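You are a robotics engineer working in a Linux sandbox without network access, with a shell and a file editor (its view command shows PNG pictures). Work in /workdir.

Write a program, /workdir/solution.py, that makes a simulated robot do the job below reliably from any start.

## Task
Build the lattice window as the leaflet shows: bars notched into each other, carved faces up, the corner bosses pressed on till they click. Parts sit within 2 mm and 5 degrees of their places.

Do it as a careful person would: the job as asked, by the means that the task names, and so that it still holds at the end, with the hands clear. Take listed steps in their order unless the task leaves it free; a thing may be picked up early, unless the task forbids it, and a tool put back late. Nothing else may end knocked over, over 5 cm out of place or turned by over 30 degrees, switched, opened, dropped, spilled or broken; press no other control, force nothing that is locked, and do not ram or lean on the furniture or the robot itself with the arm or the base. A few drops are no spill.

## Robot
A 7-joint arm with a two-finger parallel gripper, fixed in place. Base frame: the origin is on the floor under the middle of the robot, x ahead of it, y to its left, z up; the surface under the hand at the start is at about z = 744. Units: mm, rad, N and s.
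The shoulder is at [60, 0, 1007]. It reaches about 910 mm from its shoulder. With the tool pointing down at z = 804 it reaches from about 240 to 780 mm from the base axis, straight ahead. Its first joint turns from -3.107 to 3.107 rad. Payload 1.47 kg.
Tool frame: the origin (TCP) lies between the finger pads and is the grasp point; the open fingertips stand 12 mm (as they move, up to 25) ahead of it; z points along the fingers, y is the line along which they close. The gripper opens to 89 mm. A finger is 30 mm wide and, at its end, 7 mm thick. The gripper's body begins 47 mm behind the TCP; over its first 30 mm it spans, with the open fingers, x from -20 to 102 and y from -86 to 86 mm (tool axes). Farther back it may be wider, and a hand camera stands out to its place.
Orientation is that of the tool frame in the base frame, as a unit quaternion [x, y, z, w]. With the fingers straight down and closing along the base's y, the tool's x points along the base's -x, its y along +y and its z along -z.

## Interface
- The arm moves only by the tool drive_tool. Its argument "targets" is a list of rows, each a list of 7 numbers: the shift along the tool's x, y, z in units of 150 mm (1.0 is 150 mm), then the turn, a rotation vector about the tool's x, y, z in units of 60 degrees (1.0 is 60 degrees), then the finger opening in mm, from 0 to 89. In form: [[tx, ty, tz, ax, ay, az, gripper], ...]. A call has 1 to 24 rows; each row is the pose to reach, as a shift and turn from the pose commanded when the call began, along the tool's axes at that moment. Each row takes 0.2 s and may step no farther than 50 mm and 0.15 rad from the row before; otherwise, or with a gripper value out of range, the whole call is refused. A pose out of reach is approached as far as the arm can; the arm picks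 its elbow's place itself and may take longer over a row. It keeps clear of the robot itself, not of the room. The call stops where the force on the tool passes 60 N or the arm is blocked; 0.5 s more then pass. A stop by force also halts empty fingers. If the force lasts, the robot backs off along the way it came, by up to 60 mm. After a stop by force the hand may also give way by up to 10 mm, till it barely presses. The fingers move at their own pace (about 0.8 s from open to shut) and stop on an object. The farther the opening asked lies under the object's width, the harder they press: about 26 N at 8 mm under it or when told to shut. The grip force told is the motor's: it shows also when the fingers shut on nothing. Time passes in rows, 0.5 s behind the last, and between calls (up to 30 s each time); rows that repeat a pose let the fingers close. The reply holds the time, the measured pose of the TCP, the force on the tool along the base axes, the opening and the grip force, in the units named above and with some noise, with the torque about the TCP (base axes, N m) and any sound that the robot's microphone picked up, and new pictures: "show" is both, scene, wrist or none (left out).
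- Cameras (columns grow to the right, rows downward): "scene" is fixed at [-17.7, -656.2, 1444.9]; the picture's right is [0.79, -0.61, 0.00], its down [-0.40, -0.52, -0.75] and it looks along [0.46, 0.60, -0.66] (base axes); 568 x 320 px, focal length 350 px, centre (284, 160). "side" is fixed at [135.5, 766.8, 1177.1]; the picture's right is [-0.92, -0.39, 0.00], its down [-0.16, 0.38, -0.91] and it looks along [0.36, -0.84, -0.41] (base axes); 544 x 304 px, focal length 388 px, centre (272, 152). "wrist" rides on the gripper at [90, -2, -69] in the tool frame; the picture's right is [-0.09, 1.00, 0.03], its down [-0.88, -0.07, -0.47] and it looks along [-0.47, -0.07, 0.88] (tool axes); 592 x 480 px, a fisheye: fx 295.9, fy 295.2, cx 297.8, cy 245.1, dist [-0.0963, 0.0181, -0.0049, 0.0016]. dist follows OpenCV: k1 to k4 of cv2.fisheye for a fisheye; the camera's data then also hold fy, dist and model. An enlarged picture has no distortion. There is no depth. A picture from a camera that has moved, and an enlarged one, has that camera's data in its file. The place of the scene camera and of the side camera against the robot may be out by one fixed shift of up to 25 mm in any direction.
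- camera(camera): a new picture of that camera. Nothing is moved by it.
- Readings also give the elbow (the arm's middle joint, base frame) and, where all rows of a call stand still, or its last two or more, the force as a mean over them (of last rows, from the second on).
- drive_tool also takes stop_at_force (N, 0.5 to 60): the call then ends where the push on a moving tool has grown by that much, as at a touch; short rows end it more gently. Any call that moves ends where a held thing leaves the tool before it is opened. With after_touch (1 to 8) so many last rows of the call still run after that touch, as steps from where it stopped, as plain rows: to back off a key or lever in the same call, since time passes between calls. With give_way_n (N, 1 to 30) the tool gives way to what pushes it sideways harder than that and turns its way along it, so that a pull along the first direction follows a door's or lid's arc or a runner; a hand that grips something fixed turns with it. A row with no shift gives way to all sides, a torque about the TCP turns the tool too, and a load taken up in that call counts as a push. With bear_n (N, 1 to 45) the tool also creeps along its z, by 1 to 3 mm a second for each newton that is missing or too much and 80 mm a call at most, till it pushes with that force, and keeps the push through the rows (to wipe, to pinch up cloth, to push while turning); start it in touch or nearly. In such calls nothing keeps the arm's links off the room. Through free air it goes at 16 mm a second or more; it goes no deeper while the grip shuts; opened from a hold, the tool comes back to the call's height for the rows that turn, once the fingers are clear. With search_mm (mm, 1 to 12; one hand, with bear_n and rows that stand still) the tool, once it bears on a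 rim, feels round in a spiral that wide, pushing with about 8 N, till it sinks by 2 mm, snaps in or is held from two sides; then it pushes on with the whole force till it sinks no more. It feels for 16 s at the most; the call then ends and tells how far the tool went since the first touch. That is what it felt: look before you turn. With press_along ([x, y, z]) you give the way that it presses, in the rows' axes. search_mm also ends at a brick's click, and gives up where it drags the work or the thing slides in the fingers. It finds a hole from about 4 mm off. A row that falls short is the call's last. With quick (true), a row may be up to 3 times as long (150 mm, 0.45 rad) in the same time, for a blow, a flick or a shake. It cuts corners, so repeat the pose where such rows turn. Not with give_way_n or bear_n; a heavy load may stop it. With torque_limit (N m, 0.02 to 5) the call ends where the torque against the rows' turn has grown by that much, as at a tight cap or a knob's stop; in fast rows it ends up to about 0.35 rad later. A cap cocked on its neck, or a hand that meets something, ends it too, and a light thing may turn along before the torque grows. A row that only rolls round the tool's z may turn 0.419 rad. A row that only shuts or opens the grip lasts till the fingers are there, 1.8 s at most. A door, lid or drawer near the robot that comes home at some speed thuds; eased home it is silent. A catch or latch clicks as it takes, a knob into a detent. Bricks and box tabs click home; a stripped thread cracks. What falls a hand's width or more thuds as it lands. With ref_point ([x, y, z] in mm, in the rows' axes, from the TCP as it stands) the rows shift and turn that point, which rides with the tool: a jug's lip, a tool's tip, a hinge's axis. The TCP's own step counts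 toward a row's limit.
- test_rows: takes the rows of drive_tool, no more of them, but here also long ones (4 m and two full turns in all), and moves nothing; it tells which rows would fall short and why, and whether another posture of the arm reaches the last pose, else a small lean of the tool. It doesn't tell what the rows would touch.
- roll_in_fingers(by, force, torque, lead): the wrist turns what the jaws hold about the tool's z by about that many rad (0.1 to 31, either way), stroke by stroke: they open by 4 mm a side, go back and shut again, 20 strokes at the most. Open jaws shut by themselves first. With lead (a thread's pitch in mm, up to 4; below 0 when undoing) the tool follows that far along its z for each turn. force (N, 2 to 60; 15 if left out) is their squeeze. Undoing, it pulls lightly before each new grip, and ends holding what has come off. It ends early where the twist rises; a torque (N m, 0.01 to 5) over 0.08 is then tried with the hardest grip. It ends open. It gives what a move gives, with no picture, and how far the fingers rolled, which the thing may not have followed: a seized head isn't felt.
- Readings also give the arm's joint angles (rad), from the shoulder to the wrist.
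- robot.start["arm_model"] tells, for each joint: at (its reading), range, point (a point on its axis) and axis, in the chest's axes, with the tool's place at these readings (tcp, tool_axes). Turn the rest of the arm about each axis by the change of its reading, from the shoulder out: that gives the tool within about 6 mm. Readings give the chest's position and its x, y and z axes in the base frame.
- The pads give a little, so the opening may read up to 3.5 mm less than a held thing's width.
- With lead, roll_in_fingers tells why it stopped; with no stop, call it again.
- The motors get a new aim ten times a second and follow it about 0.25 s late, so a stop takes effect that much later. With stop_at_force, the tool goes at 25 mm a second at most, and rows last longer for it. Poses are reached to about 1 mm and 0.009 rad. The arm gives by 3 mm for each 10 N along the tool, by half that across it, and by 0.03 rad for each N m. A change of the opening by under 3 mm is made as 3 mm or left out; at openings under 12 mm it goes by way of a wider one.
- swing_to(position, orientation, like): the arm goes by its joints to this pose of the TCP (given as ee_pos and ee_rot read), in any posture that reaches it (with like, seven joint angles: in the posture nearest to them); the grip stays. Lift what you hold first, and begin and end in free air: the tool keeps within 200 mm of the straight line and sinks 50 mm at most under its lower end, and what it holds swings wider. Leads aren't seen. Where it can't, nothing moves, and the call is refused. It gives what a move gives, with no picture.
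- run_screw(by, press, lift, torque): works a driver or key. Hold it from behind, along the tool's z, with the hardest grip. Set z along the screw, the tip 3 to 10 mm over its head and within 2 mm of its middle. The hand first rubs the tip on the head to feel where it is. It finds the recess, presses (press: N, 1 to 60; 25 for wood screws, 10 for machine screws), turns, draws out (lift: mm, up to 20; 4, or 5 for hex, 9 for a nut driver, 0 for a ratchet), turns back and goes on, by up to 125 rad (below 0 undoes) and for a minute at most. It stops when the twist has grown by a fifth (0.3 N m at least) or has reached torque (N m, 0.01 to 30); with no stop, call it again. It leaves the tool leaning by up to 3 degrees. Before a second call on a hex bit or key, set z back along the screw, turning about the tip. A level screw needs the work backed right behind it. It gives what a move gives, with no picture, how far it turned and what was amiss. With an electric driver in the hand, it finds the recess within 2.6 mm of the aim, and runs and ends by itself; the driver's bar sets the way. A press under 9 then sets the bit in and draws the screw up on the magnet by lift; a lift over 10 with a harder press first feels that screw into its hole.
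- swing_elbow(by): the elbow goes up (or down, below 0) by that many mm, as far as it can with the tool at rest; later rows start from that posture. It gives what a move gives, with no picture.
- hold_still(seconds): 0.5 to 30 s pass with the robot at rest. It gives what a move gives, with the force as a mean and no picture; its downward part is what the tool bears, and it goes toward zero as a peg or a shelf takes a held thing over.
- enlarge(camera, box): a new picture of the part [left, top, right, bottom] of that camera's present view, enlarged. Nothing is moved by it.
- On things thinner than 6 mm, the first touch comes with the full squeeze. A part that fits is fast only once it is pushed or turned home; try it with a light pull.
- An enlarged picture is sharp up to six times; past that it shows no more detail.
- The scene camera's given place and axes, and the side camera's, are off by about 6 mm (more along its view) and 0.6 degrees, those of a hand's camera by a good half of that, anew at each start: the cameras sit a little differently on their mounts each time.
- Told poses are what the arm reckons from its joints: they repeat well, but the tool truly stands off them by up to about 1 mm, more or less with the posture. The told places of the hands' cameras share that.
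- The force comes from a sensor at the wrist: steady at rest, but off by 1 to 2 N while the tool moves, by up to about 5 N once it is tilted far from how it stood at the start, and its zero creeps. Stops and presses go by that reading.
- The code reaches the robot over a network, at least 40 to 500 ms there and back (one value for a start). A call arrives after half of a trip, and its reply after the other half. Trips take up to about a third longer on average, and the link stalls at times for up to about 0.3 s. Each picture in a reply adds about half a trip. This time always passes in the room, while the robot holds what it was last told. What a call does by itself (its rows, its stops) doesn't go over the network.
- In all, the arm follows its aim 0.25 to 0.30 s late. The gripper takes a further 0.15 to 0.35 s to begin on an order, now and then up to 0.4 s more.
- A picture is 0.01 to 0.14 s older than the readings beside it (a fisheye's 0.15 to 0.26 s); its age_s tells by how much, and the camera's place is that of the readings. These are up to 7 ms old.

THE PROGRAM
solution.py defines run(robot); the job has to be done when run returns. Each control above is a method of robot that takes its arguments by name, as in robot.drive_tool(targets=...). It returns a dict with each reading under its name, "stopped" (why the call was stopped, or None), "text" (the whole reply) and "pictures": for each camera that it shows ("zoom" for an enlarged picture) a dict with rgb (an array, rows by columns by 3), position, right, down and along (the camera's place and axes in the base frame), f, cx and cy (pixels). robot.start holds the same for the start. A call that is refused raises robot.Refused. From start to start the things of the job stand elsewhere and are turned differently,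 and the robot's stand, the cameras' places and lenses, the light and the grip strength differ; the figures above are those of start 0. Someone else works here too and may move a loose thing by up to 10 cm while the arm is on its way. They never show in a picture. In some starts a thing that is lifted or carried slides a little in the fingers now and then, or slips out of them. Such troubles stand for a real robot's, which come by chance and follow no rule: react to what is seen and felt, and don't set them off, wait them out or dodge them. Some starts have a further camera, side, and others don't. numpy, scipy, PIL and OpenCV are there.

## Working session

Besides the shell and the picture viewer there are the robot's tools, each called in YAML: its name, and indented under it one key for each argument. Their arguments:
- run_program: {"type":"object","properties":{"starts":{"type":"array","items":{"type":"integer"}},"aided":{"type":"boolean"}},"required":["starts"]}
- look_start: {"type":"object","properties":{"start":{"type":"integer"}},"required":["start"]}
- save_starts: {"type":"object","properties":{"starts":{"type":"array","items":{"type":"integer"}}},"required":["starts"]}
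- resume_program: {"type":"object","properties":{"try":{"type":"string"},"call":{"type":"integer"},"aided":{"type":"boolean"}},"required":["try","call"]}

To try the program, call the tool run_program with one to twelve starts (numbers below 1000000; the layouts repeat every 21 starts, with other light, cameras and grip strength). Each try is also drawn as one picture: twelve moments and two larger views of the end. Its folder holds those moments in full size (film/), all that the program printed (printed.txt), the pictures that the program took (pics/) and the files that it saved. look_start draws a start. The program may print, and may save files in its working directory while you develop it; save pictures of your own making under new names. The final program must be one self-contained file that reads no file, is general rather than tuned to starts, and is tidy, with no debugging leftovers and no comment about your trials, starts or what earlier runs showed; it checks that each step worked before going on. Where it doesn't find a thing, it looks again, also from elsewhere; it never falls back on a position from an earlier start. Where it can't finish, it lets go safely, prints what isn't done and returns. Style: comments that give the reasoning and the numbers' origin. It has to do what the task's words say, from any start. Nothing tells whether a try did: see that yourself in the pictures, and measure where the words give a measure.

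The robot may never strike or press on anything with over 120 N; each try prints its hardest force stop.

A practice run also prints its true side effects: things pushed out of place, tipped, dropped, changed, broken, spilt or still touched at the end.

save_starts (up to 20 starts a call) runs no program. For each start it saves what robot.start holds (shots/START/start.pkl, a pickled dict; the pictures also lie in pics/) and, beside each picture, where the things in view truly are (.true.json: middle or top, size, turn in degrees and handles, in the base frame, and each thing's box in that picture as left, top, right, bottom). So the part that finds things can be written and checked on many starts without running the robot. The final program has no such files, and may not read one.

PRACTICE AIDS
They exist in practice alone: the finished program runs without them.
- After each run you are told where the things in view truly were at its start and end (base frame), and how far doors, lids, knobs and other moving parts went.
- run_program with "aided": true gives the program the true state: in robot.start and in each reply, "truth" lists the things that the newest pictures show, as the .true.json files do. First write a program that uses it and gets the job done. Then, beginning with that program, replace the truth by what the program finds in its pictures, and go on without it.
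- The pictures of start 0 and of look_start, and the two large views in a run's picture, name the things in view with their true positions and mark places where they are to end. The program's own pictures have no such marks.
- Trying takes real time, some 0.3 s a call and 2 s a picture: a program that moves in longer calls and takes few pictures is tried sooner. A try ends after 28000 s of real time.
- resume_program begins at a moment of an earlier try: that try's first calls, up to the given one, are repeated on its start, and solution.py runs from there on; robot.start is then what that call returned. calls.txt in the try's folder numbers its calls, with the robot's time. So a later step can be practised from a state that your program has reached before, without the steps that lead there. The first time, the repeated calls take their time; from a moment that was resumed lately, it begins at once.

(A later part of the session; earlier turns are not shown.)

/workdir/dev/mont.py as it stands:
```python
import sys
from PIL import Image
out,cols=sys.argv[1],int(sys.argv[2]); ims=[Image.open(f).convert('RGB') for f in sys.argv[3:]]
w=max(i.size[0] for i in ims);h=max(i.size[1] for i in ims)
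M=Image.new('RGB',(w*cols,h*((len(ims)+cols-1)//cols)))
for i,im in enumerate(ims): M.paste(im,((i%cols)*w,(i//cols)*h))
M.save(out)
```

```bash
cd /workdir && grep -v "^  spot\|^  rough" runs/013_start0/printed.txt | sed -E 's/ +/ /g' | cut -c1-150 | tr '\n' '|' | sed 's/|PICK/\nPICK/g'
```

```text
frame [468.12 -63.96 739.94] 0.7841634259116227| cal [-1.29 1.36 -0.21] 0.85| cal [ 1.49 -1.34 0.79] 0.9| cal [5.58 1.79 0.59] 0.92| cal [ 4.59 -1.44 1.51] 0.91| cal [-1.28 -0.14 1.58] 0.84| cal [ 0.45 4.59 -0.19] 0.89| cal [3.17 5.26 1.41] 0.91| cal [-1.07 5.06 1.8 ] 0.91|calibrated [469.94 -65.88 744.14] -1.63 0.9844 [ 3.08 -1.51 -1.49 -2.24 -1.19 -3.51] [0.07 0.05 0.09]|touch 0.16 [-0.2 0.1 0.1]|missing [] 17
PICK dark bar [555.99 106.9 752.96] att 0 seat along 0 pitch 0.00 roll 0.00 spare 12 bite 13.3 cost 0.48 twist -0.1 t 158.2| confirm dark bar [555.99 106.9 752.96] [ 0.67 0.01 -0.24 -0.05] 0.74| grip 10.0 9.8 [-0.3 -0.1 0. ] [0.16 0.35 0.21 2.32 1.95 0.28]| load [-0. -0.02 -0.52 0.02 -0.88 0.93] 0.91| frame [ 0.05 0.09 0.45 -0.76] 0.82| home 5 0.48| left -0.2 [ 0.1 0. -0.1]| load [ 0.03 -0.03 0.02 0.13 -1.48 -0.04] 0.93| frame [ 0.11 0.22 -0.14 0.35] 0.86| inspect [0.5 0.68] [-0.03 -0.17 0.24] 0.9
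PICK dark bar [369.52 273.06 752.51] att 0 seat along 0 pitch 0.00 roll 0.00 spare 12 bite 13.3 cost 0.50 twist 0.5 t 196.4| confirm dark bar [369.52 273.06 752.51] [0.35 0.29 0.24 0.42] 0.88| grip 10.0 9.8 [-0.2 0. 0. ] [-0.75 -0.08 0.34 0.68 -1.43 -0.11]| load [ 0.03 -0.01 0.12 -0.03 -10.12 0.25] 0.87| frame [0.2 0.1 0.04 0.87] 0.89| home 4 0.43| left 15.2 [-0.3 0.1 0. ]| left 0.5 [-0.1 -0.1 0.4]| load [-0.3 -0.01 -0.22 0.06 3.75 0.05] 0.93| frame [-0.37 0.04 -0.1 -0.68] 0.91| inspect [0.52 0.17] [-0.42 0.19 -0.14] 0.87
PICK dark bar [551.18 303.75 752.47] att 0 seat along 0 pitch 0.00 roll 0.00 spare 12 bite 13.3 cost 0.58 twist -2.2 t 241.1| confirm dark bar [551.18 303.75 752.47] [-0.82 -0.31 -0. 3.01] 0.91| grip 10.0 9.8 [-0.3 0. 0.3] [ 0.13 0.29 -0.35 -2.52 -3.99 3.13]| load [-0.5 0.02 -0.19 -0.17 4.84 0.02] 0.84| frame [-0.11 -0.06 -0.29 -0.97] 0.85| home 3 0.37| left 15.1 [-0.6 0. 0.2]| left 0.3 [-0.1 -0.1 -0.1]| load [ 0.33 0.04 -0.25 -0.28 -4.41 -0.33] 0.95| frame [ 0.14 -0.03 0.36 1.58] 0.87| inspect [0.47 0.41] [-0.33 0.14 0.12] 0.89
PICK dark bar [745.5 233.32 752.02] att 0 seat along -24 pitch 0.00 roll 0.00 spare 12 bite 13.3 cost 0.61 twist -1.1 t 280.6| confirm dark bar [745.5 233.32 752.02] [ 0.2 -0.05 0.12 -0.19] 0.68| grip 10.0 9.8 [ 0.2 0.3 -0.1] [ 0.4 0.14 1.05 0.13 -0.09 5.56]| load [ 0.11 0.02 -1.56 -0.09 -18.71 0. ] 0.9| frame [ 0.14 0.25 -0.11 1.16] 0.87| home 2 0.25| left 14.1 [-0.2 0. -0.1]| left -0.0 [0. 0.3 0.1]| load [ 0.02 0.02 0.01 -0.17 2.26 -0.1 ] 0.92| frame [-0.27 -0.14 -0.02 -1.26] 0.89| inspect [0.49 0.52] [-0.29 0.25 -0.42] 0.85
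PICK pale bar [431.34 256.52 752.08] att 0 seat along 0 pitch 0.00 roll 0.00 spare 12 bite 5.9 cost 0.64 twist -2.2 t 319.3| confirm pale bar [431.34 256.52 752.08] [-0.53 -1.07 0.29 0.3 ] 1.0| grip 10.0 9.8 [-0.1 0.2 0. ] [ 0.42 -0.49 0.24 1.87 2.14 3.15]| load [-0.41 -0.08 0.19 0.51 3.38 0.64] 0.94| frame [-0.19 0.43 -0.02 -0.18] 0.93| home 7 0.6| left 6.0 [0. 0.1 0. ]| load [-0.12 0.01 0.11 -0.04 1.2 -0.41] 0.95| frame [-0.33 -0.1 -0.01 -0.07] 0.84| inspect [0.24 0.12] [ 0.02 -0.2 0.08] 0.95
PICK pale bar [471.77 266.59 752.16] att 0 seat along 0 pitch 0.00 roll 0.00 spare 12 bite 5.9 cost 0.37 twist 1.1 t 356.9| confirm pale bar [471.77 266.59 752.16] [-33.35 -0.57 -0.12 0.67] 0.95| grip 10.0 9.8 [0.1 0.2 0. ] [-0.35 -0.12 0.51 3.98 -1.66 -3.87]| load [ 0.09 -0.04 -2.13 0.26 -5.15 0.8 ] 0.94| frame [ 0. -0.2 -0.16 0.2 ] 0.92| home 4 0.13| left 4.2 [0.1 0. 0.6]| load [ 0.17 -0.01 0.13 0.06 -2.38 -0.43] 0.93| frame [ 0.26 0.03 -0.01 0.15] 0.75| inspect [0.97 2.13] [0.85 0.14 1.29] 0.63| [dbg001]| [dbg002]| touch -0.26| pressed -0.36 [-2.9 0.1 10.9] [-0.1 -0.3]| touch -0.04| pressed -0.14 [-2.8 0.9 11.8] [ 0.2 -0.1]| touch -0.18| pressed -0.28 [-1.8 0.7 9.7] [0.4 0. ]| frame [-0.2 0.15 0.11 -0.26] 0.8| inspect [0.56 0.7 ] [-0.42 -0.08 0.28] 0.83
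PICK pale bar [507.22 263.46 752.08] att 0 seat along 0 pitch 0.00 roll 0.00 spare 12 bite 5.9 cost 0.38 twist 1.1 t 433.0| confirm pale bar [507.22 263.46 752.08] [-0.29 0.26 -0.05 0.29] 0.99| grip 10.0 9.8 [ 0.2 0. -0.1] [ 0.04 0.63 0.01 -1.21 -1.98 -3.25]| load [-0.15 -0.03 0.29 0.24 -2.94 0.9 ] 0.93| frame [ 0.18 -0.14 0.08 0.45] 0.92| home 6 0.51| left 5.9 [0.3 0.2 0.1]| load [ 0.09 -0.01 -2.34 0.1 -2.42 -0.09] 0.92| frame [-0.14 0. 0.01 0.08] 0.88| inspect [0.25 0.38] [-0.14 0.02 0.17] 0.99
PICK pale bar [661.9 227.25 752.17] att 0 seat along 0 pitch 0.00 roll 0.00 spare 12 bite 5.9 cost 0.61 twist 1.5 t 470.1| confirm pale bar [661.9 227.25 752.17] [-0.51 0.78 -0.02 -0.14] 1.0| grip 10.0 9.8 [0.5 0. 0.2] [-0.38 0.9 -0.49 -4.58 -3.41 1.98]| load [ 0.32 -0.08 -0.02 0.52 -2.27 0.58] 0.95| frame [ 0.07 -0.16 0.17 0.05] 0.95| home 5 0.33| left 5.1 [0.5 0. 0.3]| load [-0.01 -0.01 0. 0.1 0.08 0.03] 0.95| frame [-0.07 0.11 0.01 -0.21] 0.89| inspect [0.26 0.28] [ 0.01 -0.26 -0.2 ] 0.99
PICK crest [ 565.62 -452.01 750.97] att 0 seat along 0 pitch 0.00 roll 0.00 spare 12 bite 11.3 cost 0.05 twist -0.8 t 507.2| confirm crest [ 565.62 -452.01 750.97] [0.07 1.18 0.76 7.55] 0.9| grip 54.8 55.1 [0.3 0.3 0.5] [-0.46 0.39 -0.57 -2.14 2.12 -0.01]| load [ 0. -0.08 -0.02 11.47 -0.34 0.04] 0.84| frame [ 0.34 -0.28 -0.35 0. ] 0.86| home 2 0.34| left 6.9 [1.1 0.3 0.2]| left 0.6 [-0.7 0.2 3.2]| load [ 0.05 0.02 0.02 3.64 1.37 -1.5 ] 0.87| frame [ 0.62 -0.51 0.22 0.09] 0.86| inspect [1.22 0.31] [ 0.68 0.98 -0.04] 0.81
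PICK side moulding [ 463.12 -333.82 749.93] att 0 seat along 0 pitch 0.00 roll 0.00 spare 12 bite 9.4 cost 0.65 twist -1.1 t 548.2| confirm side moulding [ 463.12 -333.82 749.93] [-0.43 -0.28 -0.36 0.66] 0.93| grip 23.6 23.6 [0.1 0.2 0.3] [ 0.07 -0.41 -0.03 1.17 -7.36 -3.31]| load [-0.57 0.04 -1.52 -0.13 3.91 0.35] 0.94| frame [-0.79 -0.13 -0.16 -0.22] 1.0| home 0 0.28| left 0.1 [0.1 0. 0.9]| load [ 0.09 0.02 -0.06 0.02 2.04 0.01] 0.96| frame [-0.2 -0.15 0.27 -0.01] 0.83| inspect [0.26 0.78] [ 0.22 -0.07 -0.55] 0.77
PICK side moulding [ 329.72 -368.07 748.88] att 0 seat along 0 pitch 0.00 roll 0.00 spare 12 bite 9.4 cost 0.62 twist -0.7 t 579.6| confirm side moulding [ 329.72 -368.07 748.88] [-0.36 -0.08 0.69 0.52] 0.87| grip 23.6 23.6 [0.2 0.2 1.2] [ 0.02 -0.3 -0.02 -1.2 0.24 -4.36]| load [-0.02 0.04 0.54 0.01 2.46 -1.04] 0.96| frame [ 0.35 0.48 -0.33 0.15] 0.98| home 1 0.26| left -0.3 [ 0. -0.1 1.1]| load [-0.28 0.02 0.25 -0.07 3.93 0.73] 0.96| frame [-0.29 0.19 0.11 -0.16] 0.84| inspect [0.87 0.34] [ 0.65 0.22 -0.09] 0.91
PICK cross moulding [ 503.46 -371.41 749.58] att 0 seat along -47 pitch 0.00 roll 0.00 spare 12 bite 9.4 cost 0.69 twist -1.1 t 614.0| confirm cross moulding [ 503.46 -371.41 749.58] [-0.73 0.23 0.71 0.85] 1.0| grip 23.6 23.6 [-0.1 0.4 1.2] [-0.43 0.33 -0.29 -1.51 0.36 1.02]| load [-0.46 -0.08 -0.04 0.37 4.71 2.54] 0.95| frame [ 0.69 -0.26 -0.09 0.87] 0.85| home 7 0.47| left -0.0 [ 0.1 -0.1 0.4]| load [ 0.05 0.04 -0.09 -0.18 -0.7 -0.9 ] 0.97| frame [ 0.05 -0.18 -0.18 -0.6 ] 0.87| inspect [0.77 0.68] [0.22 0.55 0.47] 0.97
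PICK cross moulding [ 387.28 -378.2 749.74] att 0 seat along 0 pitch 0.00 roll 0.00 spare 12 bite 9.4 cost 0.52 twist -0.9 t 653.1| confirm cross moulding [ 387.28 -378.2 749.74] [-0.5 -0.16 0.36 0.28] 1.0| grip 23.6 23.6 [0.1 0. 0.2] [ 0.14 0.32 0.1 3.39 -2.92 -1.7 ]| load [-0.34 0.04 0.18 -0.11 6.01 0.13] 0.99| frame [-0.67 0.17 0.37 -0.36] 0.96| home 3 0.17| left -0.1 [0.2 0.2 0.6]| load [ 0.02 -0.01 -0.06 0.09 1.25 0.06] 0.98| frame [ 0.13 -0.08 -0.27 -1.49] 0.85| inspect [0.23 0.34] [ 0.21 -0.08 0.24] 0.88
PICK boss [687.59 -31.43 751.59] att 0 seat along 10 pitch 0.00 roll 0.00 spare 12 bite 5.7 cost 1.18 twist -2.0 t 687.5| confirm boss [687.59 -31.43 751.59] [-0.13 -0.71 -0.06 -0. ] 0.97| grip 21.2 21.6 [ 0.3 -0.1 0.5] [-0.32 0.26 -0.01 -2.16 -3.02 -0.03]| load [ 0.93 1.47 -1.43 5.52 -10.33 -1.61] 0.99|boss: it has slid in the fingers| load [ 0.01 -0. -0.01 0.08 0.09 -0.03] 1.0| put [540. 100. 744.3] [ 0.02 -0.25 1.71 -2.22 -3.58 2.34] [ 0.22 0.38 -0.04 2.17 0.02 0.6 1.87]| frame [ 0.12 -0.55 0.17 1.59] 0.69| confirm boss [540. 100. 751.69] [-0.57 -1.14 -0.08 0. ] 0.66
PICK boss [539.92 98.73 751.61] att 0 seat along 5 pitch 0.00 roll 0.00 spare 12 bite 6.4 cost 0.48 twist 0.7 t 729.5| confirm boss [539.92 98.73 751.61] [ 0.12 -0.34 -0.1 -0.01] 0.91| grip 21.6 21.6 [ 0.4 -0.2 0.8] [ 0.56 0.3 -0.34 -1.98 -0.14 0.62]| load [ -1.94 -0.99 -1.76 -37.79 64.69 0.77] 0.89|boss: it has slid in the fingers| load [-0. -0.06 -0.02 0.58 -0.9 -0.15] 0.95| put [540. 100. 744.3] [-0.19 -0.07 1.05 3.22 0.26 2.91] [ 0.73 0.44 -0.52 2.16 0.24 0.62 1.5 ]| frame [ 0.17 0.28 0.05 -0.05] 0.69| confirm boss [540. 100. 751.69] [ 1.28 0.77 -0.1 -0. ] 0.7
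PICK boss [540.22 98.52 751.58] att 0 seat along 0 pitch 0.00 roll 0.00 spare 12 bite 6.4 cost 0.48 twist -0.1 t 772.8| confirm boss [540.22 98.52 751.58] [ 0.12 -0.19 -0.14 -0.01] 0.97| grip 21.2 21.6 [0.3 0.2 0.4] [ 0.24 -0.49 -0.19 1.9 -2.75 0.81]| load [ 0.52 -0.91 -0.9 -3.28 -6.74 0.8 ] 0.97| frame [0.2 0.74 0.25 1.33] 0.95| home 4 0.2| left 0.4 [0.6 0.7 1. ]| load [-0.04 0.02 -0.01 -0.31 -0.36 0.01] 0.98| frame [ 0.07 -0.01 -0.43 -1.04] 0.83| inspect [0.48 2.18] [ 0.42 -0.2 2.18] 0.71| [dbg003]| [dbg004]| touch 1.95| heard snap [-3.3 1.8 21.8]| pressed 0.55 [-3.7 1.7 21.2] [-0.2 0.4]| frame [-0.3 -0.15 -0.09 -0.28] 0.85| inspect [0.27 0.97] [ 0.26 -0.07 0.97] 0.86
PICK boss [ 611.58 -312.06 751.72] att 0 seat along 0 pitch 0.00 roll 0.00 spare 12 bite 6.4 cost 0.46 twist -0.5 t 828.0| confirm boss [ 611.58 -312.06 751.72] [ 0.04 -0.33 0.02 0.01] 1.0| grip 21.2 21.6 [0.5 0.1 0.6] [-0.44 -0.24 0.8 3.85 -4.34 1.75]| load [-0.77 1.35 -1.14 2.04 4.13 1.25] 0.97| frame [-0.08 -0.86 -0.19 -0.75] 0.91| home 0 0.27| left 0.8 [ 0.5 -0.8 1. ]| load [ 0.06 -0.05 -0. 0.41 0.13 0.09] 0.97| frame [-0.08 0. -0.02 -0.37] 0.86| inspect [0.54 1.69] [-0.5 -0.06 1.69] 0.81| [dbg005]| [dbg006]| touch 1.85| heard snap [-3.5 -0.3 26.5]| pressed 0.45 [-4.1 -0.3 26.1] [-0.4 -0.1]| frame [-0.05 0.01 0.02 0.25] 0.81| inspect [0.43 0.72] [-0.27 -0.31 0.72] 0.85
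PICK boss [ 653.57 -398.96 751.6 ] att 0 seat along -5 pitch 0.00 roll 0.00 spare 12 bite 6.4 cost 0.52 twist 0.1 t 881.9| confirm boss [ 653.57 -398.96 751.6 ] [ 0.25 0.2 -0.2 0.01] 1.0| grip 21.2 21.6 [ 0.5 -0.2 0.8] [ 0.03 0.24 -0.04 -3.7 3.33 -3.54]| load [-1.98 1.21 -1.6 39.53 70.59 0.06] 0.89|boss: it has slid in the fingers| load [-0. 0. 0.01 -0.47 -1.03 -0. ] 0.83| put [ 400. -220. 744.3] [ 0.04 0.05 1.18 1.62 -1.04 -0.57] [-0. 0.24 -0.59 2.43 0.38 0.58 -2.35]| frame [0. 0.26 0.42 0.81] 0.69| confirm boss [ 400. -220. 751.69] [ 2.27 -0.89 -0.36 0. ] 0.78
PICK boss [ 399.96 -217.56 751.33] att 0 seat along 0 pitch 0.00 roll 0.00 spare 12 bite 6.4 cost 0.51 twist 0.4 t 927.8| confirm boss [ 399.96 -217.56 751.33] [-0.2 -0.43 -0.08 0.05] 1.0| grip 21.2 21.6 [ 0.8 -0.1 0.6] [ 0.03 -0.09 0.11 -0.09 1.12 -0.77]| load [ 0.42 0.79 -0.02 -1.61 0.64 0.19] 0.98| frame [-0.5 -0.1 0. 0.76] 0.97| home 1 0.3| left 0.9 [ 0.6 -0.3 0.5]| load [ 0.06 -0.07 -0.02 -1.09 0.94 0.15] 0.97| frame [-0.16 0.06 -0.24 -1.9 ] 0.88| inspect [2.26 4.61] [-2.2 0.51 4.61] 0.6| [dbg007]| [dbg008]| touch 1.63| heard snap [-3.3 1.7 22.6]| pressed 0.33 [-4.1 1.8 21.9] [ 0.2 -0.2]| frame [0.12 0.09 0.05 0.28] 0.65| inspect [0.08 0.65] [-0.02 0.08 0.65] 0.69| [dbg009]| [dbg010]
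PICK boss [ 523.03 -507.25 751.77] att 0 seat along 0 pitch 0.00 roll 0.00 spare 12 bite 6.4 cost 0.43 twist -0.2 t 978.5| confirm boss [ 523.03 -507.25 751.77] [ 0.33 -0.55 -0.07 -0. ] 0.95| grip 21.2 21.6 [0.6 0.2 0.6] [-0.25 0.63 0.07 -0.86 -1.43 0.04]| load [-0.77 1.41 -1.22 4.17 3.38 -0.48] 0.99|boss: it has slid in the fingers| load [-0. -0. 0. 0.3 0.57 -0.03] 0.98| put [420. 100. 744.3] [ 0.17 -0.01 1.01 -0.81 -1.62 -1.89] [ 1.6 0.36 -1.25 2.56 0.67 0.56 1.61]| frame [0.54 0.47 0.45 1.03] 0.7|straighten [ 2.55 0.48 -2.44 2.13 0.3 1.4 -1.17]| -> [ 0.3 -0.35 -0.01 2.14 -0.01 1.35 -0.87]| confirm boss [420. 100. 751.69] [ 0.23 -1.12 -0. 0.02] 0.72
PICK boss [419.37 99.04 751.68] att 0 seat along 0 pitch 0.00 roll 0.00 spare 12 bite 6.4 cost 0.46 twist -0.5 t 1032.3| confirm boss [419.37 99.04 751.68] [ 0.26 0.2 -0.32 0.03] 1.0| grip 21.2 21.6 [0.4 0. 0.8] [ 0.06 -0.44 0.22 3.93 -1.11 -1.14]| load [-1.04 -0.56 -0.02 1.43 -1.88 -0.05] 0.97| frame [-0.01 -0.02 -0.32 -0.06] 0.94| home 3 0.41| left 4.6 [0.7 0.1 0.4]| left 0.9 [0.4 0.2 0.7]| load [ 0.04 0. -0.03 1.35 -1.75 -0.08] 0.96| frame [0.06 0.12 0.21 0.34] 0.87| inspect [0.64 1.76] [0.56 0.27 1.76] 0.69| [dbg011]| [dbg012]| touch 1.43| heard snap [-3.3 0.6 16.5]| pressed -0.07 [-4.2 0.7 15.8] [-0.2 0.2]| frame [-0.03 0.01 0.04 0.94] 0.93| inspect [0.13 0.58] [0.08 0.03 0.58] 0.84|The lattice window is built.|cpu 100| |
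```

View /workdir/runs/013_start0/film.png

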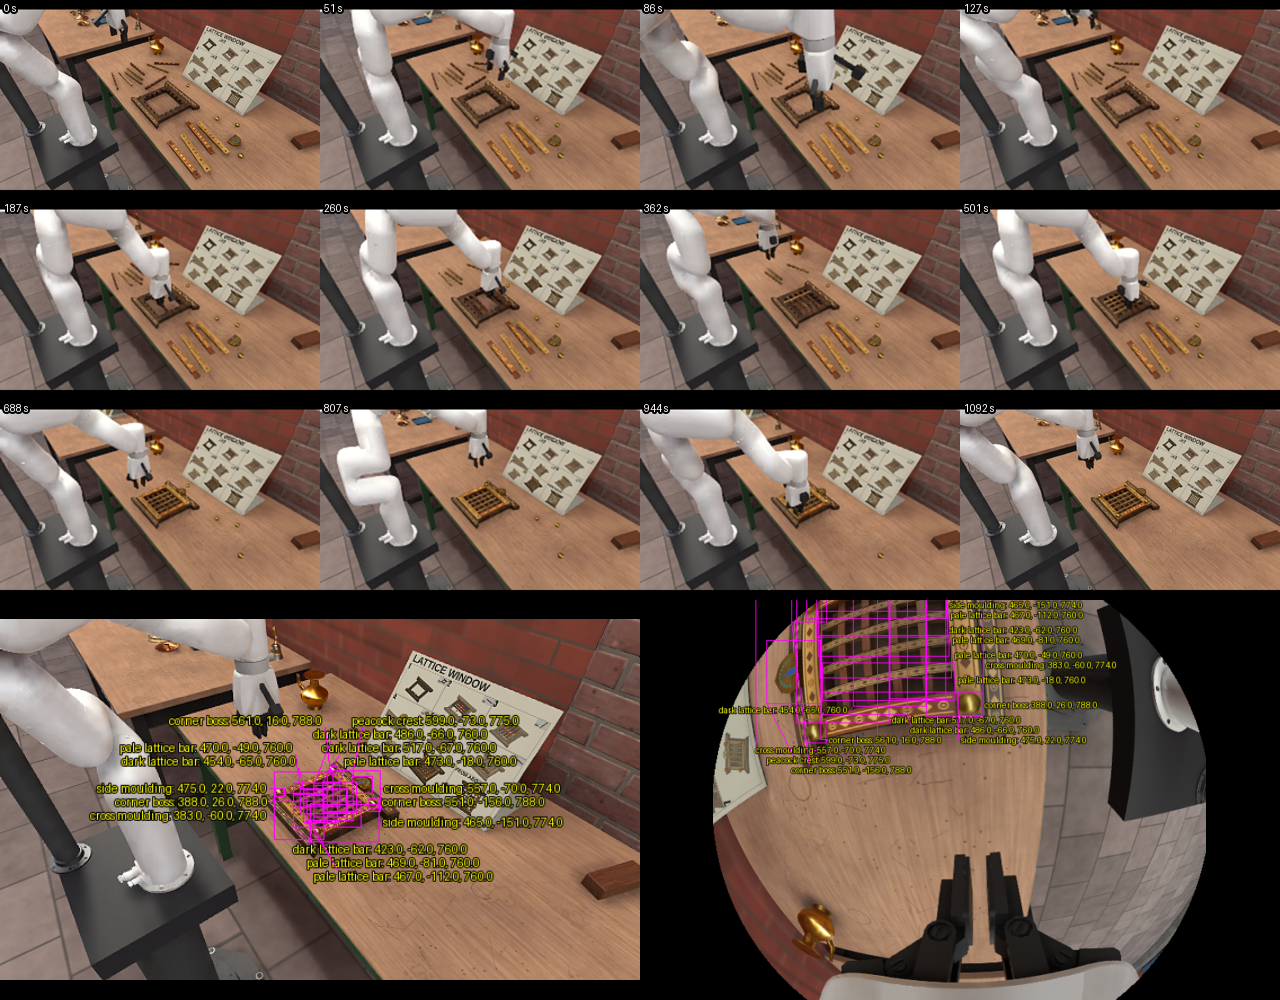

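```bash
cd /workdir && ls runs/013_start0 | head -30; ls runs/013_start0/film; ls runs/013_start0/pics | wc -l; du -sh runs; df -h . | tail -1; ls -la --time-style=full-iso runs/013_start0/pics | sed -n '4p;$p'; tail -3 runs/013_start0/calls.txt | cut -c1-200; python3 dev/mont.py /tmp/m.png 3 runs/013_start0/dbg00[1278].jpg runs/013_start0/dbg009.jpg runs/013_start0/dbg010.jpg
```

```text
calls.txt
dbg001.jpg
dbg002.jpg
dbg003.jpg
dbg004.jpg
dbg005.jpg
dbg006.jpg
dbg007.jpg
dbg008.jpg
dbg009.jpg
dbg010.jpg
dbg011.jpg
dbg012.jpg
film
film.png
pics
printed.txt
solution.py
00_0s.png
01_51s.png
02_86s.png
03_127s.png
04_187s.png
05_260s.png
06_362s.png
07_501s.png
08_688s.png
09_807s.png
10_944s.png
11_1092s.png
448
509M	runs
/dev/vda        252G  2.1G   80G   3% /
-rw-r--r-- 1 agent agent    197 1970-01-01 00:00:00.000000000 +0000 000_scene.json
-rw-r--r-- 1 agent agent 488558 1970-01-01 00:00:00.000000000 +0000 899_zoom.png
843 1088.6 s enlarge
844 1090.5 s drive_tool
845 1091.7 s drive_tool
```

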